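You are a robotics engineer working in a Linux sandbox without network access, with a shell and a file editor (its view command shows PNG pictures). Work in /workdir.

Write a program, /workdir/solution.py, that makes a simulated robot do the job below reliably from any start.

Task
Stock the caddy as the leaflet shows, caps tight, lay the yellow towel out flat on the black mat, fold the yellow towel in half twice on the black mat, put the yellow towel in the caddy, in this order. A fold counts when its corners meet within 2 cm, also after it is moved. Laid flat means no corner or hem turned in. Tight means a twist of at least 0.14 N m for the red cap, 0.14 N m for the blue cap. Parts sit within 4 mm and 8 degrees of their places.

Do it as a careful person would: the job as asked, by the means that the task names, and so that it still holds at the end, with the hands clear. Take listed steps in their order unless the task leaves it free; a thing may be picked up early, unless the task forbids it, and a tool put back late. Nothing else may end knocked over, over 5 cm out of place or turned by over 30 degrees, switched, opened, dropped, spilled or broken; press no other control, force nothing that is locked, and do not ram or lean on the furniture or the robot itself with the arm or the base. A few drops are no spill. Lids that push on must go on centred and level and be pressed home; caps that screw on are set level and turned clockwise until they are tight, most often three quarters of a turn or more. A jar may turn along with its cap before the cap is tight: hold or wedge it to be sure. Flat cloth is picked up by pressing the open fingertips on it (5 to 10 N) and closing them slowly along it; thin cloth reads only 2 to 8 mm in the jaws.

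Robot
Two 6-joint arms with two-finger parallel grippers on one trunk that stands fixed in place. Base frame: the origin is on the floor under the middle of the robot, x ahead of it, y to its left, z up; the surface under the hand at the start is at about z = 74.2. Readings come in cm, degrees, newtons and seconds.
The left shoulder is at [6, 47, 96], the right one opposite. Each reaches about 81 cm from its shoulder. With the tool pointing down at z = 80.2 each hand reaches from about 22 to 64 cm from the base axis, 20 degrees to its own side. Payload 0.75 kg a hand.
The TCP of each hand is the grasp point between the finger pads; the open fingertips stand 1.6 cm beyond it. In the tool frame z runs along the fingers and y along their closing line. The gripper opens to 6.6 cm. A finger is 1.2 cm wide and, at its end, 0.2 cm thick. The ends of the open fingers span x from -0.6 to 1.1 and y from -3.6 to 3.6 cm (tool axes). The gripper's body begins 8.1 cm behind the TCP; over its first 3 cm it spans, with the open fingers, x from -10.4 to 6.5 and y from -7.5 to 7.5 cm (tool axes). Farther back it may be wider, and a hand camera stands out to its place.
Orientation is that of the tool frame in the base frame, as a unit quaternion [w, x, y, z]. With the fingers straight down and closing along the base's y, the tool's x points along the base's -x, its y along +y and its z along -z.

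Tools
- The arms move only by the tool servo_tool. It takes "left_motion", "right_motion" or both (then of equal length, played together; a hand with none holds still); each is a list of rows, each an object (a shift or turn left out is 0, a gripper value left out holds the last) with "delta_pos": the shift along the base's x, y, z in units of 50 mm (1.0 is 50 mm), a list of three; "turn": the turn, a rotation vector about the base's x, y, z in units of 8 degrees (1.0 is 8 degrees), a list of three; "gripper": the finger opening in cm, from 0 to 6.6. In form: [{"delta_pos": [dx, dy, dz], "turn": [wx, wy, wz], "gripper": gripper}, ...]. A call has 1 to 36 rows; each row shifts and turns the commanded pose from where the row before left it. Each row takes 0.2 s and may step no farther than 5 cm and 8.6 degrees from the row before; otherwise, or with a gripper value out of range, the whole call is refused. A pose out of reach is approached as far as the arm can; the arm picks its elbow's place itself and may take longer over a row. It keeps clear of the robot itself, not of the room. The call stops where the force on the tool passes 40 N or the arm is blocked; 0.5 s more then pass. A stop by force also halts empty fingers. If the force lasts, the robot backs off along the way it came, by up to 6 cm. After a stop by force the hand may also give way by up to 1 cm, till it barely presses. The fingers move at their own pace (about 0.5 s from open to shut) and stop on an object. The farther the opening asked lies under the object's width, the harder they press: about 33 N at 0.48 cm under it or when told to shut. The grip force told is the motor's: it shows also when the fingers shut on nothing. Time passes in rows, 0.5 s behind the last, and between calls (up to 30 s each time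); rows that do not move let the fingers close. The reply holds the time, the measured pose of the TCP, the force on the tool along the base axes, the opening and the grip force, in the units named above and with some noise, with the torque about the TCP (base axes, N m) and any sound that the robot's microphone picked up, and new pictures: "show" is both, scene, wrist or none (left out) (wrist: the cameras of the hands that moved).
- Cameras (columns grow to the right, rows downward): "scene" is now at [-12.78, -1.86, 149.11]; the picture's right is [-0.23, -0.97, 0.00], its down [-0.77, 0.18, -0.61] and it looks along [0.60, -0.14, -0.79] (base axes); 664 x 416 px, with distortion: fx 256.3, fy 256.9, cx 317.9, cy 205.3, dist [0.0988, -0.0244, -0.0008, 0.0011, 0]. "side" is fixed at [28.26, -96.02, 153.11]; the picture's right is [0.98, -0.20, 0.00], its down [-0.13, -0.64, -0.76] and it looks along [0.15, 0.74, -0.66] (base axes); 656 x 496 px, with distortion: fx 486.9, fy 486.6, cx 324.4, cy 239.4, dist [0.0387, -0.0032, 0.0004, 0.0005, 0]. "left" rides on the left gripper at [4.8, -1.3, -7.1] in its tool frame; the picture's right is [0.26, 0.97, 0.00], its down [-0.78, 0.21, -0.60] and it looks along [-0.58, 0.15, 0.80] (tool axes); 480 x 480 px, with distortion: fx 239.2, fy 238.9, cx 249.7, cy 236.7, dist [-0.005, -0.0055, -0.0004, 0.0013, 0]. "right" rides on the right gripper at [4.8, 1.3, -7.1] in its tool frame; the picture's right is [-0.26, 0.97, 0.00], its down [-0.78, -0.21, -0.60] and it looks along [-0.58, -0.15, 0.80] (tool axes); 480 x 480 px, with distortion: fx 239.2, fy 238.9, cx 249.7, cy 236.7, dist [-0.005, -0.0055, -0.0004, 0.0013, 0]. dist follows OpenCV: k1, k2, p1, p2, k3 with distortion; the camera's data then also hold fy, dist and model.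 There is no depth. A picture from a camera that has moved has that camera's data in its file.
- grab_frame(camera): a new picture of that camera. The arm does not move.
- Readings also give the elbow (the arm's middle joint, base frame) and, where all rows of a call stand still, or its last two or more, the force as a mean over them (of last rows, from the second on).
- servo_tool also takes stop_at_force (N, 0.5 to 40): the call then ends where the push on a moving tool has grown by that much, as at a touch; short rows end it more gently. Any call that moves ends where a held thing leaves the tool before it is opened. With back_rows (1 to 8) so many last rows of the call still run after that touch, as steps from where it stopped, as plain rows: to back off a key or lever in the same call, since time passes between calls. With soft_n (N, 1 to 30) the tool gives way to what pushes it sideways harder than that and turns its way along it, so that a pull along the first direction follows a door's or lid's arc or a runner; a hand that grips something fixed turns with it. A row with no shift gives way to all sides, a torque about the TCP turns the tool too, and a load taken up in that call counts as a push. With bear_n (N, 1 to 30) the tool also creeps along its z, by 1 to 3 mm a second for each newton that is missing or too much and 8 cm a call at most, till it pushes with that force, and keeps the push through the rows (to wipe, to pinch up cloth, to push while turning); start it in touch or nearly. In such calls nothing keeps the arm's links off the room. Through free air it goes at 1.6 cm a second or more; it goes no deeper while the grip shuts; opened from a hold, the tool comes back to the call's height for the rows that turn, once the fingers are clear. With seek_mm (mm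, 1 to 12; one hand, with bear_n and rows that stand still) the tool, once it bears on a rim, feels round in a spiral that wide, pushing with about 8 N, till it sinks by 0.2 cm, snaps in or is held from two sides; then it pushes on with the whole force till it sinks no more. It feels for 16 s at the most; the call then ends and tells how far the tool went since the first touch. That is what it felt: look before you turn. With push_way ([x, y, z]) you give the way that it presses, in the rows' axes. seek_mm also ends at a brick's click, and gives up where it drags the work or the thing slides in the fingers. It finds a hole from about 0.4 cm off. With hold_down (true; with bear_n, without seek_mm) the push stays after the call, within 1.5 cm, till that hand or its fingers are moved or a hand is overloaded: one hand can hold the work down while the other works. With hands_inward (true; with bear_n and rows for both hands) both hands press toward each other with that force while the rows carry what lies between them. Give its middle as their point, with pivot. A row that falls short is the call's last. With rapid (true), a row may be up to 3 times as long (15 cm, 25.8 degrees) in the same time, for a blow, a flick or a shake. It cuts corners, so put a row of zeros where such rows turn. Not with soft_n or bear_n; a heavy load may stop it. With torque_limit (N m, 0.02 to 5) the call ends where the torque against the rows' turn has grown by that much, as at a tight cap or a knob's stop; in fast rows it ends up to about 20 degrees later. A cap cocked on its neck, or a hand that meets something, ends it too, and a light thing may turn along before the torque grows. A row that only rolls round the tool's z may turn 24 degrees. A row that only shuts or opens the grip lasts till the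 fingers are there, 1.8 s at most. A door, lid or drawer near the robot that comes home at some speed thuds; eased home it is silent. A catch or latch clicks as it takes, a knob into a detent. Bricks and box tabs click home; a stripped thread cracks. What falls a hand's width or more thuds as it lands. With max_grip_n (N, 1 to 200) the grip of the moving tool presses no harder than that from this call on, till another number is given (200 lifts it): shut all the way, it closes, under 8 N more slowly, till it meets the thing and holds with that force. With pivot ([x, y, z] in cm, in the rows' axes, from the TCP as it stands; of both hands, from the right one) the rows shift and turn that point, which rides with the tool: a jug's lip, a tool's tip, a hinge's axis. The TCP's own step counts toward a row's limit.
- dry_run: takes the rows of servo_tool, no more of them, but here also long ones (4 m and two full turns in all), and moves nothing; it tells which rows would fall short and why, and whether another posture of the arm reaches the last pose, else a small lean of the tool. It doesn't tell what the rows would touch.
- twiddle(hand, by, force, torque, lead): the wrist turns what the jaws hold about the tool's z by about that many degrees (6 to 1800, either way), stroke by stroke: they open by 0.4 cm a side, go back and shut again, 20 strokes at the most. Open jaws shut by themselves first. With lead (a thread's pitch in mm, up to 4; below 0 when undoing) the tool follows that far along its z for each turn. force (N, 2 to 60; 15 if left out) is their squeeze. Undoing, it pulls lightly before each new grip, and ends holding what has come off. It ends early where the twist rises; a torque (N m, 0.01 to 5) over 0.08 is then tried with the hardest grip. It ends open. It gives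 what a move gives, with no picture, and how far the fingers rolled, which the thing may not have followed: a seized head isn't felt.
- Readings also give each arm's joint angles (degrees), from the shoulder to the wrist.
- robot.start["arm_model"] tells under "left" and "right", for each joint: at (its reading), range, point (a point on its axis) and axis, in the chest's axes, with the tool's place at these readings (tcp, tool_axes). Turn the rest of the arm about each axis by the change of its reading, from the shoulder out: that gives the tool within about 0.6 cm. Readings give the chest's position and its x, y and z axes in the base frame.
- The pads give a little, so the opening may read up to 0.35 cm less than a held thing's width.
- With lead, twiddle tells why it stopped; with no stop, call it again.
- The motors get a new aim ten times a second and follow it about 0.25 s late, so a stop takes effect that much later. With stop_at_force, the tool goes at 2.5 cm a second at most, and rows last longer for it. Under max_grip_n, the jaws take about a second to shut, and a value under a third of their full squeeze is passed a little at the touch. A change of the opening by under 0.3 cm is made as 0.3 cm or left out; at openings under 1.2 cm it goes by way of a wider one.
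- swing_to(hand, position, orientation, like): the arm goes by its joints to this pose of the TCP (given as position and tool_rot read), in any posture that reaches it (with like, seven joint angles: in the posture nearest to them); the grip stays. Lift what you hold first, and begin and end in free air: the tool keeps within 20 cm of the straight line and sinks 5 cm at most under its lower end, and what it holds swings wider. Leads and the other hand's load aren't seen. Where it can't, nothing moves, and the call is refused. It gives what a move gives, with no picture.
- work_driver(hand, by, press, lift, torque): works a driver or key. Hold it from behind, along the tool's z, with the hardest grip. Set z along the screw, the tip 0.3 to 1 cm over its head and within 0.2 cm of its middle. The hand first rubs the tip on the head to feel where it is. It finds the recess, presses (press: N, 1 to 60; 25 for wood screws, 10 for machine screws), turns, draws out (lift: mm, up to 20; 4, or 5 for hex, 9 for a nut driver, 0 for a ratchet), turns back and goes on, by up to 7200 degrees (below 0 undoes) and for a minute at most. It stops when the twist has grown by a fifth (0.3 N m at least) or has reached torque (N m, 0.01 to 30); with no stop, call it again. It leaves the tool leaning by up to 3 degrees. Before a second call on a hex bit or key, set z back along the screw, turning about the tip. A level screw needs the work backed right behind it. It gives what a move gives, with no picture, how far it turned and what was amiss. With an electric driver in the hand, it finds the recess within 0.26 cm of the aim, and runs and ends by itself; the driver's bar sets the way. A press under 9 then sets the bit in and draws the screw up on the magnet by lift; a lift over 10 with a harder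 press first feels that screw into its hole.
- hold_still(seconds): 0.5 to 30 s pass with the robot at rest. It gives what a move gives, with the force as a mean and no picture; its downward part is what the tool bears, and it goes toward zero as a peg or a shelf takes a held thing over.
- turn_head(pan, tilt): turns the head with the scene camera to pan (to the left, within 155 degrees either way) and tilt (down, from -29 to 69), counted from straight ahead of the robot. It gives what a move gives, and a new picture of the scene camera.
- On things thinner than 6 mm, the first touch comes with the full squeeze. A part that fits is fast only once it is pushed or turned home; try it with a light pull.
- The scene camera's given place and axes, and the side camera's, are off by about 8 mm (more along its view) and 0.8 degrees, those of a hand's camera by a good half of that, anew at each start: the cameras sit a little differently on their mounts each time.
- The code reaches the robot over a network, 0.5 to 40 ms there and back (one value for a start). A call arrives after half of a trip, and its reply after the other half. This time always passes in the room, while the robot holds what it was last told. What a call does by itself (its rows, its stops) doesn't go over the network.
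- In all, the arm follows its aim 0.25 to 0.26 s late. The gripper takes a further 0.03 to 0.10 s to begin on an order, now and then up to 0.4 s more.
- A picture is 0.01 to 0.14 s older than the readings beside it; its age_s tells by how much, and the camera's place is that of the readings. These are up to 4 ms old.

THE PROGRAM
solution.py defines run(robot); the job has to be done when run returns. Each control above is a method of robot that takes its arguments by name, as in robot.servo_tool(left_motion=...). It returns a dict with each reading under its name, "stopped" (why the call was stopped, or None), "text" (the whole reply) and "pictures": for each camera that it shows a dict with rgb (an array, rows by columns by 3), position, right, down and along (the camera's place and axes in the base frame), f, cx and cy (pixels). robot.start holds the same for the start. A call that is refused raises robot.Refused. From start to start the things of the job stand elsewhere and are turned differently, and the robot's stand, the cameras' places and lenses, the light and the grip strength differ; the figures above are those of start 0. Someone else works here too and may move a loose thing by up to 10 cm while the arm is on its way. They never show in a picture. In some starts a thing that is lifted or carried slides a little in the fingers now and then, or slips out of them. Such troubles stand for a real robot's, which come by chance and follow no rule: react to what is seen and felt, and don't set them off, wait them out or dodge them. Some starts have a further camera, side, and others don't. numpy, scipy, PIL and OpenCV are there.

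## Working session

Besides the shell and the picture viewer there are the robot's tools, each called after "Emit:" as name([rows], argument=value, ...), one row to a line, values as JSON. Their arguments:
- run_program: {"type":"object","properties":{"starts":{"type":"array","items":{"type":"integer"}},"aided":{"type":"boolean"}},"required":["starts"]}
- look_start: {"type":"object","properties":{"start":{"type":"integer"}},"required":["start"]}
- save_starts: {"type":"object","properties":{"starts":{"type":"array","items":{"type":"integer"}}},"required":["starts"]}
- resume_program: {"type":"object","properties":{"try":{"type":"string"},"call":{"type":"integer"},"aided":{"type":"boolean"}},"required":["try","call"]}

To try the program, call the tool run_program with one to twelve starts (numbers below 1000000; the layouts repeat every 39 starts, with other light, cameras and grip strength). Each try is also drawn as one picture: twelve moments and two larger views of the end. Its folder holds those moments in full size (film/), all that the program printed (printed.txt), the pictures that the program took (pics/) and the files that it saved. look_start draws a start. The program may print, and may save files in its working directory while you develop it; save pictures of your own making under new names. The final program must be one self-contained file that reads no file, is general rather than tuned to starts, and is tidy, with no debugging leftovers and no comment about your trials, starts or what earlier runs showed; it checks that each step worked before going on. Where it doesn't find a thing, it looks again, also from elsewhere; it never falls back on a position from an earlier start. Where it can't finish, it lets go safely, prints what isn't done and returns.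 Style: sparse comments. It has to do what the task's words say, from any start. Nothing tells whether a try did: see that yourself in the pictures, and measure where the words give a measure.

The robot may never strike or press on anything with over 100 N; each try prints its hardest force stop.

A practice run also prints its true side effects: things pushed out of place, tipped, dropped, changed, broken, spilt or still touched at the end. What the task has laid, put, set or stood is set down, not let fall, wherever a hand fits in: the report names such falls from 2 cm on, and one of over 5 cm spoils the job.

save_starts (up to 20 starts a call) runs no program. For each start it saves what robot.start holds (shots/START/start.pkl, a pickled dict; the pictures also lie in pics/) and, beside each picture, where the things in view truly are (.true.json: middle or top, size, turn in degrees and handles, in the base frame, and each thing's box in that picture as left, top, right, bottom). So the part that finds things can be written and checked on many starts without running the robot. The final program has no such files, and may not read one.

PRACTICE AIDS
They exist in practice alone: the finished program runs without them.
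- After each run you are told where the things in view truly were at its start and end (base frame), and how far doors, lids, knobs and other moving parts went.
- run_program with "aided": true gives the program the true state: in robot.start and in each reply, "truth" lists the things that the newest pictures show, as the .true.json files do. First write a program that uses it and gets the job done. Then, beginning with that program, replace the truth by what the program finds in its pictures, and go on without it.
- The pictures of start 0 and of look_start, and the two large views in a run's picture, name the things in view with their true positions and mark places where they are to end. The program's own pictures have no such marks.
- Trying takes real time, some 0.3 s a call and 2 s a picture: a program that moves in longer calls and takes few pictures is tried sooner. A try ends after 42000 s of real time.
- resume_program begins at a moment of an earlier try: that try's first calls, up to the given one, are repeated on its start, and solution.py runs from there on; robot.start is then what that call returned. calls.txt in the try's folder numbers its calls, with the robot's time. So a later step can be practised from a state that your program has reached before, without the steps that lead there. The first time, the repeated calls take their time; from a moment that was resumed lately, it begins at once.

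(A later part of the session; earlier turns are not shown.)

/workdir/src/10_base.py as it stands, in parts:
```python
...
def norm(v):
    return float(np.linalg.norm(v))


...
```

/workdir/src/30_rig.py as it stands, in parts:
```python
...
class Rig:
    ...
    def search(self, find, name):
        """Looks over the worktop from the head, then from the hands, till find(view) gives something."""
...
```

View /workdir/v/b.png

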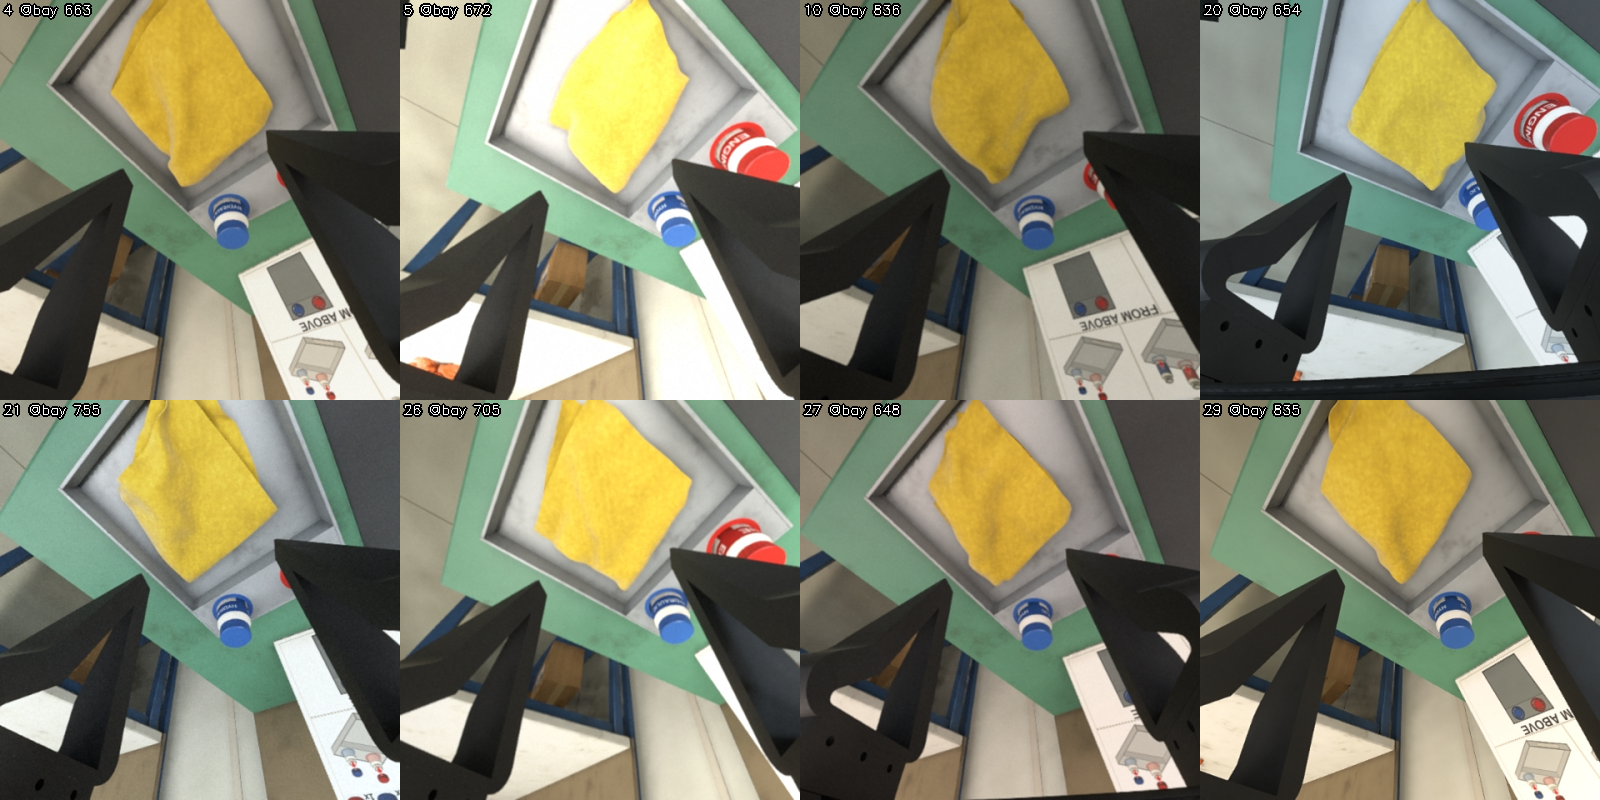

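```bash
cd /workdir && cat > dev/t70.py <<'EOF'
import sys,re,json,glob,numpy as np,itertools
np.set_printoptions(precision=1,suppress=True,linewidth=200)
def own(l):
    m=re.search(r'own (\[\[.*\]\])',l); return np.array(json.loads(m.group(1))) if m else None
f=lambda v:'('+' '.join('%4.1f'%x for x in v)+')'
for s in sys.argv[2:]:
    d=f'runs/{sys.argv[1]}_start{s}'
    L=open(d+'/notes.txt').read().split('\n'); e=[i for i,l in enumerate(L) if ' ends ' in l][-1]; print('==',d)
    nx=[i for i in range(e,len(L)) if '@survey' in L[i]][0]
    c=own(L[nx]); o=np.argsort(c[:,0]); near,far=o[:2],o[2:]
    ov=own(L[max(i for i in range(e) if '@over' in L[i])]); key=lambda k:ov[k,2]
    near=sorted(near,key=key); far=sorted(far,key=key); order=[far[0],far[1],near[1],near[0]]
    tip=None; S=[i for i,l in enumerate(L) if '@survey' in l and i>nx][0]
    for l in L[S:]:
        w=l.split()
        if len(w)<2: continue
        if w[1] in('led',): tip=np.array(list(map(float,re.findall(r'\[([-\d. ]+)\]',l)[0].split())))
        if w[1]=='pressed': tip=np.array(list(map(float,re.findall(r'\[([-\d. ]+)\]',l)[1].split())))
        if w[1] in('grip','find'): print('   ',l[:120])
        if w[1] in('@shut','@hang','@rim','@down','@freed','@patted','@peeled','@stowed'):
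            c=own(l)[order]; sp=max(np.linalg.norm((a-b)[:2]) for a,b in itertools.combinations(c,2)); s3=max(np.linalg.norm((a-b)) for a,b in itertools.combinations(c,2))
            print(f'  {w[0]:>4} {w[1]:8} {sp:.1f} {s3:.1f} tip {f(tip)} dist {f(np.linalg.norm(c-tip,axis=1))} z {f(c[:,2]-74)} {f((c[1]-c[0])[:2])}{f((c[2]-c[0])[:2])}{f((c[3]-c[0])[:2])}')
EOF
python3 dev/t70.py 051 5 20 21 27; python3 dev/t70.py 048 3 7 8 14 15 30; python3 dev/t70.py 042 0 2 20 31
```

```text
== runs/051_start5
    618 find square [51.20 -23.28 74.40] [-0.55 -0.03 0.00] 0.51 90.27 [-1.28 1.54 0.00]
    620 find stack [36.15 -5.20 74.40] [-0.10 0.30 0.00] 0.61 107.39 [1.49 -1.62 0.00]
   628 @shut    2.1 2.2 tip (37.7 -6.8 74.5) dist (18.5 18.4 20.4 19.6) z ( 0.3  0.5  1.0  2.3) ( 0.2  0.3)( 1.5 -1.3)( 0.5 -0.9)
    629 grip [1.55 -1.56 0.00] 0.42 7.00
   634 @hang    4.5 4.8 tip (28.4 -45.3 101.3) dist (17.4 16.5 18.3 17.5) z (10.4 12.0 10.4 11.9) (-1.7  1.5)(-2.7  1.7)(-3.4  3.0)
   637 @rim     5.4 6.3 tip (32.1 -49.4 91.6) dist (17.4 16.4 16.0 16.6) z ( 0.6  2.4  4.0  3.8) (-1.0  2.0)(-3.6  3.1)(-2.8  4.6)
   641 @down    3.0 3.1 tip (43.6 -61.4 76.8) dist (16.3 17.4 19.1 19.2) z ( 0.6  1.2  1.0  1.2) (-1.4  0.5)(-1.5  2.5)(-0.9  2.9)
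   644 @freed   3.3 3.4 tip (43.6 -61.4 76.8) dist (16.4 17.6 19.3 19.5) z ( 0.5  1.2  0.9  1.3) (-1.4  0.7)(-1.7  2.5)(-1.0  3.1)
    646 find square [32.99 -45.20 74.40] [3.34 1.79 0.00] 3.20 85.41 [1.40 -1.43 0.00]
   654 @patted  3.3 3.4 tip (41.9 -59.5 74.8) dist (13.5 14.9 16.5 16.8) z ( 0.5  1.0  1.0  1.3) (-1.6  0.7)(-1.7  2.5)(-1.1  3.1)
   661 @patted  3.3 3.4 tip (38.7 -56.3 74.9) dist ( 9.6 10.8 12.5 12.9) z ( 0.5  0.9  0.8  1.5) (-1.6  0.7)(-1.9  2.4)(-1.1  3.1)
   668 @patted  3.8 4.0 tip (35.2 -52.7 74.8) dist ( 5.4  6.3  8.0  8.7) z ( 0.5  0.9  0.8  1.8) (-2.1  1.0)(-2.2  2.7)(-1.6  3.4)
    670 find square [32.99 -45.05 74.40] [3.33 1.94 0.00] 3.91 79.89 [1.40 -1.43 0.00]
   674 @stowed  3.8 4.0 tip (35.2 -52.7 74.8) dist ( 5.4  6.3  8.0  8.7) z ( 0.5  0.9  0.8  1.8) (-2.1  1.0)(-2.2  2.7)(-1.6  3.4)
== runs/051_start20
    600 find square [51.56 -25.29 74.40] [-0.94 -0.04 0.00] 0.33 90.36 [-1.44 1.38 0.00]
    602 find stack [35.05 -9.00 74.40] [-0.20 0.00 0.00] 3.90 99.34 [2.01 -1.52 0.00]
   610 @shut    1.5 1.5 tip (37.1 -10.5 74.2) dist (18.3 18.4 19.8 19.2) z ( 0.3  0.4  0.3  1.2) ( 0.2  0.1)( 1.3 -0.8)( 0.2 -1.0)
    611 grip [2.09 -1.46 0.00] 0.32 21.90
   616 @hang    5.9 6.5 tip (29.6 -49.7 101.2) dist (17.5 16.4 17.5 16.6) z ( 9.9 11.4 10.9 12.6) (-1.3  1.8)(-2.2  3.6)(-2.7  5.3)
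   619 @rim     6.5 7.1 tip (33.3 -53.6 91.6) dist (17.3 16.6 17.2 16.7) z ( 0.5  1.7  1.3  3.3) (-1.2  1.8)(-1.4  3.1)(-3.2  5.7)
   623 @down    3.2 3.3 tip (45.0 -65.6 76.7) dist (16.6 17.3 18.6 18.2) z ( 0.5  0.5  0.5  1.3) ( 0.4  1.2)(-0.2  2.4)( 1.2  3.0)
   626 @freed   3.2 3.3 tip (45.0 -65.6 76.7) dist (16.6 17.3 18.6 18.3) z ( 0.5  0.5  0.5  1.3) ( 0.4  1.2)(-0.2  2.4)( 1.1  3.0)
    628 find square [33.80 -51.76 74.40] [3.02 -0.18 0.00] 6.83 98.88 [1.41 -1.42 0.00]
   636 @patted  3.3 3.4 tip (43.1 -64.1 74.7) dist (14.0 14.8 16.0 15.9) z ( 0.5  0.5  0.5  1.3) ( 0.3  1.2)(-0.2  2.4)( 1.1  3.1)
   643 @patted  3.4 3.5 tip (39.9 -60.7 74.7) dist ( 9.3 10.4 11.6 11.7) z ( 0.5  0.5  0.5  1.2) ( 0.2  1.5)(-0.4  2.6)( 0.9  3.3)
   650 @patted  3.2 3.3 tip (36.6 -57.4 74.8) dist ( 4.9  6.2  7.4  7.7) z ( 0.5  0.5  0.5  1.1) ( 0.0  1.5)(-0.4  2.6)( 0.5  3.2)
    652 find square [33.70 -50.86 74.40] [2.92 0.72 0.00] 1.24 80.35 [1.41 -1.42 0.00]
   656 @stowed  3.2 3.3 tip (36.6 -57.4 74.8) dist ( 4.9  6.2  7.4  7.7) z ( 0.5  0.5  0.5  1.1) ( 0.0  1.5)(-0.4  2.6)( 0.5  3.2)
== runs/051_start21
    702 find square [51.49 -20.96 74.40] [-0.26 0.04 0.00] 0.86 89.33 [-1.39 1.44 0.00]
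    704 find stack [35.10 -4.70 74.40] [-1.40 -0.20 0.00] 1.56 103.18 [1.66 -1.59 0.00]
   712 @shut    1.4 1.5 tip (36.9 -6.1 74.3) dist (20.4 20.0 20.1 20.1) z ( 0.3  0.6  0.5  1.5) (-0.1  0.4)( 0.8  1.1)(-0.1  0.4)
    713 grip [1.81 -1.42 0.00] 0.27 24.80
   717 @hang    5.3 5.8 tip (29.4 -34.9 101.1) dist (18.9 18.6 18.2 18.0) z ( 8.5  9.3 10.2 10.7) (-4.0 -0.8)(-5.3 -0.5)(-5.3  0.7)
   720 @rim     7.6 7.8 tip (33.1 -38.9 91.6) dist (17.2 16.4 16.4 18.4) z ( 0.5  2.8  2.8  2.0) (-4.5  2.3)(-5.6  0.4)(-6.8  3.5)
   724 @down    5.3 5.3 tip (44.9 -50.8 76.7) dist (19.5 20.2 19.0 19.9) z ( 0.5  0.5  0.9  1.9) (-3.2 -3.2)(-2.6 -4.6)(-2.4 -2.2)
   727 @freed   5.2 5.3 tip (44.9 -50.8 76.7) dist (19.5 20.2 19.1 20.0) z ( 0.5  0.5  0.9  1.9) (-3.2 -3.2)(-2.7 -4.5)(-2.4 -2.1)
    729 find square [27.86 -40.80 74.40] [-2.70 -4.10 0.00] 16.71 104.77 [1.42 -1.41 0.00]
   737 @patted  5.4 5.4 tip (43.0 -49.2 74.7) dist (16.9 17.6 16.5 17.5) z ( 0.5  0.5  0.9  1.9) (-3.2 -3.4)(-2.6 -4.7)(-2.4 -2.3)
   744 @patted  5.3 5.3 tip (39.9 -45.8 74.7) dist (12.2 13.3 12.3 13.1) z ( 0.5  0.5  0.9  2.0) (-3.2 -3.3)(-2.6 -4.6)(-2.4 -2.2)
   751 @patted  5.3 5.3 tip (36.5 -42.4 74.7) dist ( 7.5  9.1  8.5  8.6) z ( 0.5  0.5  0.8  2.0) (-3.2 -3.3)(-2.7 -4.6)(-2.3 -2.3)
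    753 find square [30.86 -37.80 74.40] [0.30 -1.10 0.00] -12.68 105.52 [1.42 -1.41 0.00]
   757 @stowed  5.3 5.3 tip (36.5 -42.4 74.7) dist ( 7.5  9.1  8.5  8.6) z ( 0.5  0.5  0.8  2.0) (-3.2 -3.3)(-2.7 -4.6)(-2.3 -2.3)
== runs/051_start27
    595 find square [51.25 -19.35 74.40] [0.00 0.90 0.00] 1.14 90.18 [-1.41 1.41 0.00]
    597 find stack [35.60 -4.15 74.40] [-1.40 -0.90 0.00] 4.29 131.06 [0.95 -0.75 0.00]
   605 @shut    1.7 2.2 tip (36.6 -4.9 74.3) dist (20.0 20.1 20.6 19.8) z ( 0.3  0.4  1.2  1.9) (-0.1 -0.2)( 0.4 -0.4)(-1.3 -0.8)
    606 grip [1.01 -0.73 0.00] 0.60 9.20
   610 @hang    4.8 5.2 tip (29.0 -35.0 101.2) dist (18.4 18.6 18.6 17.8) z ( 9.2  9.4  9.8 11.2) (-2.6  0.4)(-3.8  0.6)(-4.4  2.0)
   613 @rim     6.1 6.4 tip (32.5 -38.8 91.6) dist (17.6 18.2 15.8 18.1) z ( 0.5  0.5  3.7  2.3) (-2.6  0.7)(-4.3  0.6)(-5.3  3.0)
   617 @down    4.5 4.6 tip (44.2 -50.9 76.7) dist (17.2 18.1 17.9 18.6) z ( 0.5  1.1  1.4  2.0) (-2.5 -1.6)(-3.2 -3.2)(-3.2 -1.7)
   620 @freed   4.5 4.6 tip (44.2 -50.9 76.7) dist (17.2 18.2 18.1 18.9) z ( 0.5  1.2  1.3  2.1) (-2.6 -1.6)(-3.3 -3.1)(-3.3 -1.3)
    622 find square [28.45 -39.75 74.40] [-1.51 -3.01 0.00] -5.38 57.06 [1.42 -1.41 0.00]
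   630 @patted  4.5 4.6 tip (42.4 -49.1 75.0) dist (14.5 15.5 15.4 16.1) z ( 0.5  1.1  1.3  2.2) (-2.5 -1.6)(-3.2 -3.2)(-3.1 -1.5)
   637 @patted  4.7 4.8 tip (39.1 -45.9 74.9) dist ( 9.9 11.3 11.4 11.9) z ( 0.5  1.1  1.3  2.3) (-2.7 -1.5)(-3.4 -3.3)(-3.2 -1.5)
   644 @patted  4.2 4.3 tip (35.8 -42.4 74.8) dist ( 5.2  7.5  7.8  7.9) z ( 0.5  0.8  1.4  2.5) (-2.9 -1.0)(-3.3 -2.6)(-2.9 -0.4)
    646 find square [28.15 -39.90 74.40] [-1.81 -3.16 0.00] -2.09 67.91 [1.42 -1.41 0.00]
   650 @stowed  4.2 4.3 tip (35.8 -42.4 74.8) dist ( 5.2  7.5  7.8  7.9) z ( 0.5  0.8  1.4  2.5) (-2.9 -1.0)(-3.3 -2.6)(-2.9 -0.4)
== runs/048_start3
    519 find stack [47.80 -23.15 74.40] [-2.20 -0.90 0.00] 0.46 140.50 [-0.78 0.78 0.00]
   527 @shut    1.5 2.2 tip (47.1 -22.4 74.2) dist ( 1.1  1.6  2.0  2.4) z ( 0.3  1.1  1.0  2.4) ( 0.2 -0.3)( 0.6 -0.8)(-0.1  0.5)
    528 grip [-0.69 0.74 0.00] 0.36 6.20
   530 @peeled  1.5 2.1 tip (44.5 -20.5 79.6) dist ( 0.9  1.4  2.0  2.3) z ( 5.6  6.3  6.2  7.7) ( 0.2 -0.4)( 0.8 -0.8)(-0.1  0.4)
   534 @hang    1.8 2.6 tip (29.4 -46.6 96.0) dist ( 1.3  1.7  2.3  2.4) z (21.9 22.7 22.5 24.3) ( 0.2 -0.4)( 0.8 -0.8)(-0.6  0.4)
   538 @down    1.6 2.5 tip (42.6 -60.6 76.7) dist ( 2.8  2.7  3.5  1.9) z ( 1.0  1.8  1.1  3.1) ( 0.2 -0.4)( 0.6 -0.8)(-0.3  0.5)
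   541 @freed   2.1 2.4 tip (42.6 -60.6 76.7) dist ( 2.9  2.9  4.4  3.1) z ( 0.7  1.4  0.5  2.8) ( 0.1 -1.2)( 1.7  0.1)( 1.0  0.3)
    543 find tip [44.70 -61.10 74.40] [0.10 1.60 0.00] 13.21 75.58 [-1.39 1.44 0.00]
   551 @patted  3.4 3.4 tip (43.3 -59.6 74.8) dist ( 2.1  3.2  3.5  3.1) z ( 0.6  1.1  0.5  1.6) (-0.7 -2.0)( 1.6  0.5)( 0.7 -0.5)
   555 @stowed  3.4 3.4 tip (43.3 -59.6 74.8) dist ( 2.1  3.2  3.5  3.1) z ( 0.6  1.1  0.5  1.6) (-0.7 -2.0)( 1.6  0.5)( 0.7 -0.5)
== runs/048_start7
    544 find stack [50.50 -23.55 74.40] [-1.50 -0.30 0.00] -13.61 106.73 [-1.37 2.17 0.00]
   552 @shut    2.0 4.3 tip (49.3 -21.2 74.4) dist ( 2.5  2.7  3.3  4.2) z ( 0.7  2.7  2.6  4.5) (-0.8  1.3)( 0.2  1.1)(-1.5  1.3)
    553 grip [-1.20 2.38 0.00] 0.42 23.80
   555 @peeled  1.8 4.3 tip (46.6 -19.3 79.3) dist ( 2.3  2.5  3.0  4.2) z ( 5.5  7.5  7.3  9.4) (-0.5  1.5)( 0.5  1.4)(-1.0  1.5)
   559 @hang    1.6 3.5 tip (34.7 -37.2 95.5) dist ( 2.4  2.7  3.3  4.3) z (22.5 23.8 23.7 25.7) ( 0.1  1.4)( 1.1  1.2)(-0.5  1.4)
   563 @down    2.0 3.8 tip (48.1 -51.1 76.2) dist ( 2.3  2.7  3.5  3.5) z ( 1.4  3.2  3.1  5.1) ( 1.0  0.9)( 1.9  0.7)( 0.4  0.9)
   566 @freed   2.1 3.3 tip (48.1 -51.1 76.2) dist ( 2.5  2.8  4.0  3.8) z ( 1.0  3.1  2.3  4.1) ( 0.5 -0.3)( 2.1 -0.4)( 0.7 -1.0)
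    568 find tip [50.45 -53.22 74.40] [0.30 -0.20 0.00] -1.68 86.06 [-1.39 1.44 0.00]
   576 @patted  3.0 3.0 tip (49.2 -51.6 74.8) dist ( 1.1  1.8  3.0  2.6) z ( 0.6  1.2  0.7  1.4) ( 1.2 -0.5)( 3.0 -0.4)( 1.7 -1.1)
   580 @stowed  3.0 3.0 tip (49.2 -51.6 74.8) dist ( 1.1  1.8  3.0  2.6) z ( 0.6  1.2  0.7  1.4) ( 1.2 -0.5)( 3.0 -0.4)( 1.7 -1.1)
== runs/048_start8
    522 find stack [49.80 -24.70 74.40] [-0.20 -0.20 0.00] -5.58 99.53 [-1.47 2.07 0.00]
   530 @shut    2.4 3.0 tip (48.3 -22.6 74.5) dist ( 2.5  3.0  2.4  4.0) z ( 2.4  3.0  2.6  4.2) ( 0.0  0.1)(-0.9  0.9)(-1.6  1.8)
    531 grip [-1.47 2.11 0.00] 0.35 33.20
   533 @peeled  5.5 6.5 tip (45.2 -21.2 79.4) dist ( 2.3  2.8  2.3  6.8) z ( 7.2  7.8  7.5 10.6) ( 0.0  0.1)(-1.0  0.7)(-4.1  3.7)
   537 @hang    3.6 4.0 tip (31.9 -51.2 95.8) dist ( 2.2  2.6  2.2  4.3) z (23.4 24.0 23.7 25.0) ( 0.0  0.2)(-1.0  0.8)(-2.8  2.3)
   541 @down    2.6 3.2 tip (45.6 -65.0 76.3) dist ( 2.3  2.5  1.6  2.7) z ( 2.5  3.5  3.1  4.5) ( 0.0  0.1)(-0.7  1.0)(-1.6  2.0)
   544 @freed   2.4 4.0 tip (45.6 -65.0 76.3) dist ( 3.8  3.8  1.8  3.1) z ( 0.5  2.7  3.0  3.7) (-0.4 -0.4)( 0.1  1.6)(-1.9  1.4)
    546 find tip [47.33 -69.45 74.40] [-0.10 -2.60 0.00] -20.06 62.77 [-1.42 1.40 0.00]
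   554 @patted  2.4 3.6 tip (45.8 -68.1 74.5) dist ( 0.1  1.6  2.5  3.6) z ( 0.5  1.9  2.6  3.2) (-0.4 -0.4)(-0.1  1.3)(-2.0  1.3)
   558 @stowed  2.4 3.6 tip (45.8 -68.1 74.5) dist ( 0.1  1.6  2.5  3.6) z ( 0.5  1.9  2.6  3.2) (-0.4 -0.4)(-0.1  1.3)(-2.0  1.3)
== runs/048_start14
    561 find stack [50.30 -22.65 74.40] [0.30 0.10 0.00] -5.48 102.43 [-1.26 1.84 0.00]
   569 @shut    1.8 2.1 tip (49.1 -20.6 74.3) dist ( 2.6  2.1  2.7  2.4) z ( 2.4  1.8  3.0  2.7) ( 0.4  0.3)(-0.9  1.5)(-0.9  1.3)
    570 grip [-1.17 2.01 0.00] 0.33 30.70
   572 @peeled  1.8 2.3 tip (46.1 -19.2 79.5) dist ( 2.6  1.9  2.7  2.4) z ( 7.5  6.7  8.2  7.9) ( 0.2  0.3)(-1.2  1.4)(-1.2  1.1)
   576 @hang    1.8 2.3 tip (30.5 -41.6 96.0) dist ( 2.2  1.5  2.5  2.3) z (23.7 22.9 24.4 24.2) ( 0.2  0.3)(-1.2  1.4)(-1.3  1.2)
   580 @down    1.8 2.3 tip (44.2 -55.3 76.5) dist ( 1.9  1.8  1.3  0.9) z ( 3.0  2.3  3.8  3.4) ( 0.3  0.3)(-1.0  1.5)(-1.1  1.4)
   583 @freed   2.0 2.5 tip (44.2 -55.3 76.5) dist ( 2.8  2.3  1.4  0.7) z ( 1.3  1.9  2.8  2.9) ( 0.4  0.7)( 0.1  1.9)(-0.8  1.8)
    585 find tip [45.62 -57.09 74.40] [-0.50 0.10 0.00] -13.60 83.53 [-1.42 1.40 0.00]
   593 @patted  1.9 2.3 tip (44.1 -55.7 74.6) dist ( 2.2  1.9  1.7  1.1) z ( 0.5  0.6  1.6  1.7) ( 0.4  0.8)( 0.1  1.8)(-0.9  1.7)
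   597 @stowed  1.9 2.3 tip (44.1 -55.7 74.6) dist ( 2.2  1.9  1.7  1.1) z ( 0.5  0.6  1.6  1.7) ( 0.4  0.8)( 0.1  1.8)(-0.9  1.7)
== runs/048_start15
    835 find stack [49.35 -22.65 74.40] [0.10 0.10 0.00] -3.04 100.56 [-1.33 2.02 0.00]
   843 @shut    3.3 4.1 tip (48.0 -20.6 74.4) dist ( 2.0  2.5  3.0  3.5) z ( 1.1  2.8  3.2  3.5) (-0.7  0.9)(-0.4  0.9)(-1.7  2.8)
    844 grip [-1.35 2.08 0.00] 0.35 9.80
   846 @peeled  3.0 4.0 tip (45.3 -18.7 79.5) dist ( 2.0  2.6  3.0  3.4) z ( 6.1  7.9  8.3  8.7) (-0.7  0.7)(-0.3  0.9)(-1.8  2.4)
   850 @hang    3.1 4.1 tip (30.6 -36.3 95.8) dist ( 2.0  2.5  3.0  3.4) z (22.4 24.2 24.7 25.0) (-0.8  0.7)(-0.4  0.9)(-2.0  2.4)
   854 @down    3.0 3.9 tip (44.0 -50.4 76.5) dist ( 2.9  2.1  2.4  1.8) z ( 1.7  3.5  3.9  4.2) (-0.8  0.7)(-0.4  0.9)(-1.9  2.3)
   857 @freed   2.3 3.7 tip (44.0 -50.4 76.5) dist ( 2.9  2.6  2.2  1.0) z ( 0.5  1.4  1.8  3.4) (-1.5 -0.6)(-0.8 -0.3)(-1.5  1.7)
    859 find tip [45.49 -52.10 74.40] [-0.50 0.20 0.00] 4.87 66.60 [-1.41 1.42 0.00]
   867 @patted  2.3 2.6 tip (44.2 -50.5 74.8) dist ( 1.9  2.5  2.1  1.4) z ( 0.5  1.0  0.9  2.2) (-1.6 -0.9)(-1.2 -0.6)(-1.3  1.4)
   871 @stowed  2.3 2.6 tip (44.2 -50.5 74.8) dist ( 1.9  2.5  2.1  1.4) z ( 0.5  1.0  0.9  2.2) (-1.6 -0.9)(-1.2 -0.6)(-1.3  1.4)
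== runs/048_start30
    667 find stack [49.45 -21.95 74.40] [-0.30 0.30 0.00] 2.38 102.99 [-1.41 1.69 0.00]
   675 @shut    1.4 3.8 tip (48.0 -20.4 74.2) dist ( 2.5  2.3  2.7  4.3) z ( 0.9  1.3  2.5  4.4) (-0.5  0.0)(-1.1  0.3)(-1.3  0.5)
    676 grip [-1.50 1.55 0.00] 0.41 32.90
   678 @peeled  1.1 3.8 tip (45.3 -18.9 79.5) dist ( 2.5  2.4  2.7  4.3) z ( 6.0  6.5  7.7  9.6) (-0.4 -0.1)(-1.0  0.1)(-1.1  0.3)
   682 @hang    1.1 3.8 tip (35.1 -41.7 96.0) dist ( 2.5  2.4  2.8  4.4) z (22.5 23.0 24.2 26.1) (-0.4  0.0)(-1.0  0.1)(-1.1  0.3)
   686 @down    1.2 3.8 tip (48.6 -55.5 76.4) dist ( 3.4  3.1  2.6  3.5) z ( 1.6  2.0  3.2  5.2) (-0.4 -0.1)(-1.0  0.1)(-1.2  0.3)
   689 @freed   2.1 3.0 tip (48.6 -55.5 76.4) dist ( 2.9  3.1  3.7  4.1) z ( 0.5  0.6  2.2  2.7) ( 0.3 -0.3)( 1.5 -0.5)( 0.9 -1.9)
    691 find tip [50.54 -58.01 74.40] [0.00 -0.70 0.00] -27.52 113.75 [-1.41 1.42 0.00]
   699 @patted  2.4 2.7 tip (49.0 -56.5 74.8) dist ( 1.2  1.8  3.1  3.3) z ( 0.5  0.6  1.4  1.7) ( 0.5 -0.6)( 1.7 -0.8)( 0.9 -2.2)
   703 @stowed  2.4 2.7 tip (49.0 -56.5 74.8) dist ( 1.2  1.8  3.1  3.3) z ( 0.5  0.6  1.4  1.7) ( 0.5 -0.6)( 1.7 -0.8)( 0.9 -2.2)
== runs/042_start0
    739 find stack [52.75 -19.55 74.40] [-0.50 0.70 0.00] 13.16 107.20 [-1.77 0.16 0.00]
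   747 @shut    0.3 1.7 tip (51.1 -19.4 74.2) dist ( 0.2  0.4  1.9  1.7) z ( 0.3  0.4  2.0  1.9) (-0.2  0.2)(-0.2  0.2)(-0.1 -0.1)
    748 grip [-1.68 0.12 0.00] 0.25 33.30
   750 @peeled  0.4 1.7 tip (49.7 -19.4 79.3) dist ( 0.2  0.5  1.8  1.7) z ( 5.4  5.5  7.1  7.0) (-0.2  0.2)(-0.1  0.1)( 0.1 -0.1)
   756 @hang    0.3 1.6 tip (30.9 -36.7 96.7) dist ( 0.3  0.4  1.5  1.5) z (22.6 22.7 24.2 24.2) (-0.1  0.1)(-0.1  0.1)( 0.0 -0.2)
   760 @down    0.4 1.6 tip (43.0 -49.4 76.9) dist ( 1.6  1.5  0.1  0.4) z ( 1.3  1.4  2.9  2.8) (-0.1  0.2)( 0.0  0.1)( 0.1 -0.2)
   763 @freed   1.5 2.1 tip (43.0 -49.4 76.9) dist ( 2.4  2.2  1.3  1.7) z ( 0.5  0.7  1.9  2.0) (-0.2  0.0)( 0.5 -0.6)(-0.3 -1.5)
== runs/042_start2
    554 find stack [51.45 -20.55 74.40] [-1.30 -0.30 0.00] 1.60 96.35 [-1.76 1.13 0.00]
   561 @shut    0.9 2.2 tip (49.6 -19.3 74.2) dist ( 0.6  1.3  1.8  2.4) z ( 0.3  1.1  1.1  2.4) ( 0.2 -0.3)( 0.8 -0.5)( 0.1 -0.5)
    562 grip [-1.80 1.27 0.00] 0.35 33.00
   564 @peeled  1.0 2.2 tip (48.1 -19.5 79.3) dist ( 0.7  1.3  1.7  2.4) z ( 5.3  6.1  6.0  7.4) ( 0.3 -0.3)( 0.9 -0.4)( 0.2 -0.5)
   570 @hang    1.0 2.2 tip (30.7 -46.7 96.3) dist ( 0.5  1.1  1.6  2.3) z (22.2 23.0 23.0 24.3) ( 0.3 -0.3)( 0.9 -0.5)( 0.3 -0.6)
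   574 @down    1.0 2.3 tip (42.7 -59.3 76.6) dist ( 1.9  1.7  2.1  1.7) z ( 1.0  1.9  1.9  3.2) ( 0.3 -0.4)( 0.8 -0.6)( 0.2 -0.6)
   577 @freed   1.6 2.1 tip (42.7 -59.3 76.6) dist ( 2.1  2.4  2.6  2.0) z ( 0.5  1.0  0.8  1.9) ( 0.2 -1.6)( 0.8 -1.2)( 0.4 -1.5)
   610 @shut    1.5 2.3 tip (38.4 -54.5 75.2) dist ( 6.6  7.5  7.9  7.9) z ( 0.7  1.5  1.1  2.5) (-0.4 -1.4)( 0.6 -1.2)( 0.1 -1.4)
    611 grip [0.16 0.04 0.00] 0.65 12.40
   614 @hang    2.2 4.8 tip (37.9 14.2 119.9) dist ( 6.0  7.0  7.1  7.8) z (45.5 46.6 47.7 49.9) ( 0.8  0.9)(-0.4  0.9)( 1.8  0.5)
   620 @down    3.9 3.9 tip (37.4 -26.4 75.9) dist ( 2.3  3.1  4.6  5.3) z ( 0.2  0.3  0.4  0.3) ( 0.8  1.1)( 0.6  2.8)( 2.3  3.1)
   623 @freed   3.9 3.9 tip (37.4 -26.4 75.9) dist ( 2.2  3.2  4.4  5.3) z ( 0.3  0.3  0.6  0.3) ( 0.6  1.2)( 0.5  2.7)( 2.3  3.1)
== runs/042_start20
    559 find stack [50.90 -24.05 74.40] [-1.10 0.20 0.00] 7.07 90.46 [-1.86 1.37 0.00]
   566 @shut    1.7 2.9 tip (49.0 -22.7 74.1) dist ( 0.6  0.6  1.9  2.7) z ( 0.3  0.5  0.3  2.7) ( 0.0  0.0)( 1.2 -1.1)(-0.1  0.0)
    567 grip [-1.88 1.32 0.00] 0.39 5.80
   569 @peeled  1.4 3.3 tip (47.7 -22.7 79.3) dist ( 0.6  0.7  1.9  2.7) z ( 5.5  5.7  4.9  7.9) ( 0.0  0.0)( 0.8 -1.2)( 0.0 -0.1)
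   575 @hang    1.5 3.2 tip (31.2 -51.4 96.3) dist ( 0.5  0.6  1.9  2.3) z (22.2 22.4 21.6 24.5) ( 0.0 -0.1)( 0.9 -1.2)( 0.0 -0.2)
   579 @down    2.5 3.6 tip (43.5 -63.9 76.4) dist ( 3.6  1.6  2.9  1.5) z ( 0.5  1.2  0.6  3.4) ( 1.9  1.0)( 2.5 -0.4)( 1.9  0.9)
   582 @freed   3.1 3.1 tip (43.5 -63.9 76.4) dist ( 4.0  2.4  3.3  2.3) z ( 0.5  0.6  0.5  2.6) ( 1.8  0.9)( 3.1 -0.4)( 2.3  0.0)
   615 @shut    3.7 3.7 tip (38.7 -59.4 75.1) dist ( 6.9  7.1  9.2  8.1) z ( 0.5  1.1  0.5  1.9) ( 1.3  0.3)( 3.6 -0.7)( 3.3  0.5)
    616 grip [0.21 -0.12 0.00] 0.44 22.50
   619 @hang    10.3 24.5 tip (38.3 14.1 119.7) dist (21.6  6.6  8.0  7.1) z (24.8 45.6 45.1 47.5) (-6.1  5.0)(-8.6  5.6)(-8.0  4.7)
   625 @down    9.8 9.9 tip (37.7 -26.6 75.8) dist ( 4.2  5.5  5.4  8.6) z ( 0.3  0.7  0.3  1.2) (-2.0  6.9)(-4.9  6.7)(-0.7  9.8)
   628 @freed   10.3 10.3 tip (37.7 -26.6 75.8) dist ( 4.2  5.6  5.3  8.9) z ( 0.3  0.6  0.3  0.5) (-2.0  7.0)(-4.8  6.7)(-1.1 10.2)
== runs/042_start31
    792 find stack [51.50 -23.20 74.40] [-0.50 0.80 0.00] 5.66 108.04 [-1.31 0.50 0.00]
   799 @shut    2.8 3.0 tip (50.0 -22.8 74.3) dist ( 1.2  1.6  2.0  1.9) z ( 0.3  0.4  2.0  2.1) (-1.9  2.0)( 0.0  0.4)(-0.6  0.4)
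    800 grip [-1.45 0.40 0.00] 0.19 33.50
   802 @peeled  2.9 3.5 tip (48.4 -22.7 79.4) dist ( 1.1  1.8  2.0  2.0) z ( 5.4  5.1  7.2  7.3) (-2.0  2.1)( 0.0  0.2)(-0.4  0.4)
   808 @hang    2.5 3.6 tip (30.2 -51.3 96.3) dist ( 0.6  2.1  1.8  1.9) z (22.3 21.3 24.0 24.2) (-1.9  1.6)( 0.0  0.2)(-0.5  0.5)
   812 @down    3.5 3.6 tip (42.6 -63.4 76.5) dist ( 2.2  2.1  1.4  1.0) z ( 1.0  1.8  2.7  2.9) (-2.1  2.8)(-0.1  0.2)(-0.4  0.6)
   815 @freed   3.8 3.9 tip (42.6 -63.4 76.5) dist ( 2.3  2.3  1.6  1.5) z ( 0.5  1.9  2.6  1.8) (-2.0  2.6)( 0.8  0.0)( 0.1 -0.1)
```

```bash
cd /workdir && cat > dev/t71.py <<'EOF'
import sys,re,json,glob,numpy as np,itertools
def own(l):
    m=re.search(r'own (\[\[.*\]\])',l); return np.array(json.loads(m.group(1))) if m else None
f=lambda v:'('+' '.join('%4.1f'%x for x in v)+')'
for s in sys.argv[2:]:
    d=f'runs/{sys.argv[1]}_start{s}'
    L=open(d+'/notes.txt').read().split('\n'); e=[i for i,l in enumerate(L) if ' ends ' in l][-1]; print('==',d)
    nx=[i for i in range(e,len(L)) if '@survey' in L[i]][0]
    c=own(L[nx]); o=np.argsort(c[:,0]); near,far=o[:2],o[2:]
    ov=own(L[max(i for i in range(e) if '@over' in L[i])]); key=lambda k:ov[k,2]
    near=sorted(near,key=key); far=sorted(far,key=key); order=[far[0],far[1],near[1],near[0]]
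    S=[i for i,l in enumerate(L) if '@creased' in l and i>nx][0]
    for l in L[S:]:
        w=l.split()
        if len(w)<2: continue
        if w[1] in('grip','sweep','squeeze'): print('     ',l[:100])
        if w[1] in('@creased','@shut','@leant','@peeled','@end'):
            c=own(l)[order]; print(f'  {w[0]:>4} {w[1]:8} L1 {f(c[0][:2])} L2-L1 {f((c[1]-c[0]))} L4 {f(c[3])} L3-L4 {f(c[2]-c[3])}')
        if w[1]=='@end': break
EOF
python3 dev/t71.py 051 10 9 2 4 5 20 21 26 27 29
```

```text
== runs/051_start10
   667 @creased L1 (62.7 -17.7) L2-L1 ( 0.0  0.1  1.0) L4 (31.2 -19.5 74.3) L3-L4 (-0.4  0.6  0.4)
      675 sweep 0.33 anchor slid [0.22 0.57 0.13] 
      676 squeeze 31.30 31.00
   677 @shut    L1 (62.7 -17.7) L2-L1 (-0.9 -1.0  1.1) L4 (33.4 -18.5 75.3) L3-L4 ( 0.3  0.4  0.9)
      678 grip [3.32 2.75 0.00] 0.33 31.00
   680 @peeled  L1 (62.7 -17.7) L2-L1 (-0.9 -1.0  1.1) L4 (36.5 -15.2 81.5) L3-L4 ( 0.3  0.6  1.0)
   683 @leant   L1 (62.7 -17.7) L2-L1 (-0.9 -1.0  1.1) L4 (33.0 -18.6 76.9) L3-L4 ( 0.7 -0.2  1.1)
      691 sweep 0.30 anchor slid [0.09 -0.69 0.28] 
      692 squeeze 11.80 12.60
   693 @shut    L1 (62.7 -17.7) L2-L1 (-0.9 -0.8  1.2) L4 (33.1 -18.6 77.0) L3-L4 ( 0.6 -0.3  1.1)
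      694 grip [2.49 -1.17 0.00] 0.22 9.60
   699 @end     L1 (50.8 -18.1) L2-L1 (-2.2 -1.9  1.1) L4 (41.1 -18.3 79.2) L3-L4 ( 0.6 -0.2  1.0)
== runs/051_start9
   508 @creased L1 (61.6 -22.6) L2-L1 (-0.1  0.9  0.6) L4 (29.3 -22.3 74.3) L3-L4 ( 0.3  0.5  0.2)
      516 sweep 0.89 anchor slid [0.22 0.41 0.00] 
      517 squeeze 15.90 15.30
   518 @shut    L1 (61.6 -22.6) L2-L1 ( 0.0  0.8  0.5) L4 (30.8 -20.8 75.3) L3-L4 ( 0.7 -0.4  0.6)
      519 grip [3.23 2.42 0.00] 0.24 23.10
   521 @peeled  L1 (61.6 -22.6) L2-L1 (-0.7 -0.2  0.5) L4 (34.3 -18.7 82.4) L3-L4 ( 1.2  2.2  0.9)
   524 @leant   L1 (61.6 -22.6) L2-L1 (-0.8 -0.4  0.5) L4 (30.7 -22.8 76.8) L3-L4 ( 1.3  1.4  2.7)
      532 sweep 0.34 anchor slid [-0.64 -0.56 -0.01] 
      533 squeeze 9.60 9.70
   534 @shut    L1 (61.6 -22.6) L2-L1 (-0.9 -0.4  0.5) L4 (30.6 -22.8 76.9) L3-L4 ( 1.3  1.4  2.7)
      535 grip [2.31 -0.99 0.00] 0.21 7.10
   540 @end     L1 (50.0 -24.7) L2-L1 (-1.5 -0.6  0.5) L4 (41.2 -23.2 79.1) L3-L4 ( 0.9  1.7  2.7)
== runs/051_start2
   668 @creased L1 (61.9 -19.2) L2-L1 ( 0.4  0.3 -0.1) L4 (30.1 -18.2 74.3) L3-L4 ( 0.4  1.2  0.2)
      676 sweep 0.85 anchor slid [-0.02 0.54 -0.01] 
      677 squeeze 18.70 18.90
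   678 @shut    L1 (61.9 -19.2) L2-L1 ( 0.5  0.3 -0.1) L4 (31.5 -16.4 75.7) L3-L4 ( 1.0 -0.3 -0.3)
      679 grip [3.49 2.58 0.00] 0.85 19.60
   681 @peeled  L1 (61.9 -19.2) L2-L1 ( 0.5  0.3 -0.1) L4 (30.2 -17.5 74.3) L3-L4 ( 5.5  3.9  7.1)
      695 sweep 6.60 anchor slid [0.71 -0.05 0.01] 
      706 sweep 3.45 anchor slid [-0.02 0.09 0.01] stopped in row 6 (right hand): the force on the tool pa
      707 squeeze 0.00 33.20
   708 @shut    L1 (61.9 -19.3) L2-L1 ( 0.1  0.0  0.2) L4 (30.8 -17.8 75.3) L3-L4 ( 0.1  0.2  0.4)
      709 grip [4.18 2.48 0.00] 0.82 33.30
   711 @peeled  L1 (61.9 -19.2) L2-L1 (-0.7 -1.1  0.0) L4 (30.1 -18.3 74.3) L3-L4 ( 3.1  4.3  8.4)
      725 sweep 6.60 anchor slid [0.20 0.03 -0.00] 
      736 sweep 0.33 anchor slid [-0.21 0.59 -0.11] 
      737 squeeze 14.20 13.90
   738 @shut    L1 (61.9 -19.2) L2-L1 (-1.3 -2.1 -0.5) L4 (32.1 -17.5 75.4) L3-L4 ( 1.5 -0.2  0.3)
      739 grip [4.76 2.55 0.00] 0.33 13.60
   741 @peeled  L1 (61.9 -19.2) L2-L1 (-1.2 -2.1 -0.5) L4 (35.3 -14.8 81.6) L3-L4 ( 1.2  0.0  0.1)
   744 @leant   L1 (61.9 -19.2) L2-L1 (-1.2 -2.1 -0.5) L4 (32.3 -18.6 77.2) L3-L4 ( 1.1  0.0  0.1)
      752 sweep 0.28 anchor slid [-0.47 -0.67 0.02] 
      753 squeeze 8.60 9.70
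   754 @shut    L1 (61.9 -19.2) L2-L1 (-1.2 -2.1 -0.5) L4 (32.2 -18.7 77.3) L3-L4 ( 1.1  0.0  0.1)
      755 grip [2.50 -1.23 0.00] 0.28 8.30
   760 @end     L1 (49.6 -20.7) L2-L1 (-2.6 -3.1 -0.7) L4 (40.9 -18.7 78.9) L3-L4 ( 1.0  0.1  0.2)
== runs/051_start4
   507 @creased L1 (62.2 -18.7) L2-L1 (-0.3  0.5  0.6) L4 (29.7 -18.1 74.3) L3-L4 ( 0.4 -0.7  1.2)
      515 sweep 0.39 anchor slid [-0.34 0.46 -0.00] 
      516 squeeze 4.50 4.60
   517 @shut    L1 (62.2 -18.7) L2-L1 (-0.5  0.2  0.6) L4 (32.2 -16.9 74.7) L3-L4 (-1.2  0.0 -0.2)
      518 grip [3.26 2.62 0.00] 0.24 29.90
   520 @peeled  L1 (62.2 -18.7) L2-L1 (-0.5  0.2  0.6) L4 (35.7 -13.8 80.9) L3-L4 (-1.2 -0.2 -0.3)
   523 @leant   L1 (62.2 -18.7) L2-L1 (-0.5  0.2  0.6) L4 (32.3 -17.2 77.0) L3-L4 (-1.2  0.1 -0.2)
      531 sweep 0.24 anchor slid [-0.93 -0.99 0.18] 
      532 squeeze 29.50 30.00
   533 @shut    L1 (62.1 -18.2) L2-L1 (-0.4  0.1  0.5) L4 (32.2 -17.2 77.1) L3-L4 (-1.1  0.0 -0.2)
      534 grip [2.58 -1.29 0.00] 0.24 29.70
   539 @end     L1 (50.3 -19.1) L2-L1 (-0.9 -0.2  0.4) L4 (41.9 -17.0 79.2) L3-L4 (-1.2  0.0 -0.3)
== runs/051_start5
   505 @creased L1 (62.5 -18.4) L2-L1 (-0.2  0.3  0.7) L4 (30.2 -18.5 74.3) L3-L4 ( 0.8  0.3  0.2)
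      513 sweep 0.31 anchor slid [-0.29 0.26 0.04] 
      514 squeeze 33.10 33.20
   515 @shut    L1 (62.5 -18.4) L2-L1 (-0.1  0.2  0.7) L4 (32.8 -17.4 75.1) L3-L4 (-0.2  1.8  1.9)
      516 grip [3.37 2.59 0.00] 0.29 33.40
   518 @peeled  L1 (62.5 -18.4) L2-L1 (-0.1  0.2  0.7) L4 (36.0 -14.3 81.4) L3-L4 ( 0.1  2.0  1.5)
   521 @leant   L1 (62.5 -18.4) L2-L1 (-0.1  0.2  0.7) L4 (32.9 -17.8 77.2) L3-L4 ( 0.1  0.7  2.4)
      529 sweep 0.19 anchor slid [-0.53 -0.72 0.05] 
      530 squeeze 33.20 32.50
   531 @shut    L1 (62.4 -18.1) L2-L1 (-0.1  0.2  0.7) L4 (32.9 -17.9 77.3) L3-L4 ( 0.0  0.8  2.4)
      532 grip [2.36 -0.97 0.00] 0.17 32.80
   537 @end     L1 (49.9 -21.6) L2-L1 (-0.1  0.3  0.7) L4 (42.3 -18.0 79.3) L3-L4 ( 0.1  0.7  2.3)
== runs/051_start20
   476 @creased L1 (62.8 -21.2) L2-L1 ( 0.0  0.1  1.0) L4 (30.5 -22.9 74.3) L3-L4 ( 0.3  0.4  1.0)
      484 sweep 0.46 anchor slid [-0.03 0.24 0.00] 
      485 squeeze 4.20 4.20
   486 @shut    L1 (62.8 -21.2) L2-L1 ( 0.0  0.1  1.0) L4 (33.3 -22.4 74.4) L3-L4 (-0.2  0.6  2.3)
      487 grip [3.23 2.77 0.00] 0.28 22.40
   489 @peeled  L1 (62.8 -21.2) L2-L1 ( 0.0  0.1  1.0) L4 (36.7 -19.2 80.7) L3-L4 ( 0.3  0.9  2.5)
   492 @leant   L1 (62.8 -21.2) L2-L1 ( 0.0  0.1  0.9) L4 (33.2 -22.5 76.3) L3-L4 ( 0.4 -0.4  2.7)
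      500 sweep 0.28 anchor slid [-0.62 -0.52 0.03] 
      501 squeeze 3.70 3.30
   502 @shut    L1 (62.8 -21.2) L2-L1 ( 0.1  0.2  0.8) L4 (33.2 -22.5 76.4) L3-L4 ( 0.4 -0.4  2.8)
      503 grip [2.39 -1.00 0.00] 0.25 2.70
   508 @end     L1 (49.8 -24.5) L2-L1 ( 0.0  0.0  0.9) L4 (41.8 -21.9 78.6) L3-L4 ( 0.3 -0.4  2.9)
== runs/051_start21
   599 @creased L1 (62.1 -20.3) L2-L1 ( 0.5  2.1  0.2) L4 (30.3 -20.0 74.3) L3-L4 ( 0.9  0.6  0.9)
      607 sweep 0.34 anchor slid [-0.12 0.54 0.03] 
      608 squeeze 3.20 3.60
   609 @shut    L1 (62.1 -20.3) L2-L1 ( 0.6  1.8  0.6) L4 (33.2 -19.0 75.3) L3-L4 ( 0.1  1.4  0.8)
      610 grip [3.28 2.54 0.00] 0.34 3.10
   612 @peeled  L1 (62.1 -20.3) L2-L1 ( 0.6  1.8  0.6) L4 (36.4 -15.6 81.5) L3-L4 ( 0.4  1.5  0.5)
   615 @leant   L1 (62.1 -20.3) L2-L1 ( 0.6  1.8  0.6) L4 (32.9 -19.3 77.3) L3-L4 ( 0.4  0.9  1.2)
      623 sweep 0.27 anchor slid [-0.54 -0.67 0.07] 
      624 squeeze 8.90 9.30
   625 @shut    L1 (62.1 -20.3) L2-L1 ( 0.6  1.8  0.6) L4 (32.9 -19.3 77.5) L3-L4 ( 0.4  0.9  1.2)
      626 grip [2.39 -1.23 0.00] 0.27 8.50
   631 @end     L1 (50.3 -21.4) L2-L1 (-0.2  0.9  0.8) L4 (41.7 -19.3 79.4) L3-L4 ( 0.4  1.0  1.2)
== runs/051_start26
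   522 @creased L1 (64.4 -17.4) L2-L1 (-0.6  0.1  0.5) L4 (32.1 -17.5 74.3) L3-L4 (-0.2 -0.1  0.2)
      530 sweep 0.51 anchor slid [0.18 0.53 -0.00] 
      531 squeeze 5.00 5.30
   532 @shut    L1 (64.4 -17.4) L2-L1 (-0.6  0.1  0.5) L4 (34.1 -16.1 75.1) L3-L4 (-0.3  0.1  0.1)
      533 grip [3.36 2.71 0.00] 0.27 33.20
   535 @peeled  L1 (64.4 -17.4) L2-L1 (-0.6  0.1  0.5) L4 (37.7 -12.7 81.5) L3-L4 (-0.1 -0.6 -0.3)
   538 @leant   L1 (64.4 -17.4) L2-L1 (-0.7 -0.1  0.5) L4 (34.4 -16.9 77.3) L3-L4 (-0.1 -0.3 -0.5)
      546 sweep 0.27 anchor slid [-0.63 -0.73 0.02] 
      547 squeeze 7.00 6.40
   548 @shut    L1 (64.3 -17.3) L2-L1 (-0.6  0.0  0.4) L4 (34.4 -17.0 77.4) L3-L4 (-0.1 -0.3 -0.5)
      549 grip [2.35 -1.12 0.00] 0.27 5.50
   554 @end     L1 (50.3 -19.8) L2-L1 (-0.9 -0.2  0.4) L4 (42.6 -16.6 78.5) L3-L4 (-0.4 -0.2  0.1)
== runs/051_start27
   492 @creased L1 (62.4 -18.6) L2-L1 ( 0.0  0.0  0.2) L4 (30.3 -17.9 74.3) L3-L4 ( 1.3  0.7  0.3)
      500 sweep 0.24 anchor slid [-0.26 0.53 0.04] 
      501 squeeze 33.50 32.30
   502 @shut    L1 (62.4 -18.6) L2-L1 (-0.1 -0.1  0.3) L4 (31.7 -16.5 75.4) L3-L4 ( 0.9 -0.3  0.9)
      503 grip [3.30 2.65 0.00] 0.24 33.00
   505 @peeled  L1 (62.4 -18.6) L2-L1 (-0.1 -0.1  0.3) L4 (35.2 -14.0 81.2) L3-L4 ( 0.9  0.6  1.2)
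   508 @leant   L1 (62.4 -18.6) L2-L1 (-0.1 -0.1  0.3) L4 (31.9 -17.6 76.9) L3-L4 ( 0.9 -0.2  1.5)
      516 sweep 0.26 anchor slid [-0.45 -0.60 0.02] 
      517 squeeze 32.50 33.00
   518 @shut    L1 (62.4 -18.3) L2-L1 (-0.2  0.0  0.2) L4 (31.9 -17.6 77.1) L3-L4 ( 1.0 -0.2  1.7)
      519 grip [2.54 -1.33 0.00] 0.24 32.90
   524 @end     L1 (50.7 -19.2) L2-L1 (-0.9 -0.2  0.2) L4 (41.2 -16.8 79.9) L3-L4 ( 1.0 -0.8  0.8)
== runs/051_start29
   678 @creased L1 (65.3 -17.0) L2-L1 ( 0.7  0.3  0.1) L4 (35.0 -18.5 75.5) L3-L4 (-0.6  0.3  0.1)
      686 sweep 0.24 anchor slid [-0.27 0.69 0.05] 
      687 squeeze 32.90 32.90
   688 @shut    L1 (65.3 -17.0) L2-L1 ( 0.7  0.3  0.1) L4 (37.2 -16.0 76.5) L3-L4 ( 0.2 -0.1  0.9)
      689 grip [3.55 2.94 0.00] 0.24 32.60
   691 @peeled  L1 (65.3 -17.0) L2-L1 ( 0.7  0.3  0.1) L4 (40.7 -12.8 82.4) L3-L4 ( 0.3  0.0  0.9)
   694 @leant   L1 (65.3 -17.0) L2-L1 ( 0.7  0.3  0.1) L4 (37.5 -17.2 78.8) L3-L4 ( 0.3 -0.5  0.6)
      702 sweep 0.33 anchor slid [-0.60 -0.76 0.07] 
      703 squeeze 9.10 9.60
   704 @shut    L1 (65.5 -17.0) L2-L1 ( 0.4  0.5  0.1) L4 (37.4 -17.3 78.8) L3-L4 ( 0.3 -0.5  0.7)
      705 grip [2.64 -1.14 0.00] 0.26 6.80
   710 @end     L1 (49.5 -18.6) L2-L1 ( 0.2  0.3  0.1) L4 (42.7 -16.9 80.8) L3-L4 ( 0.3 -0.5  0.7)
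```

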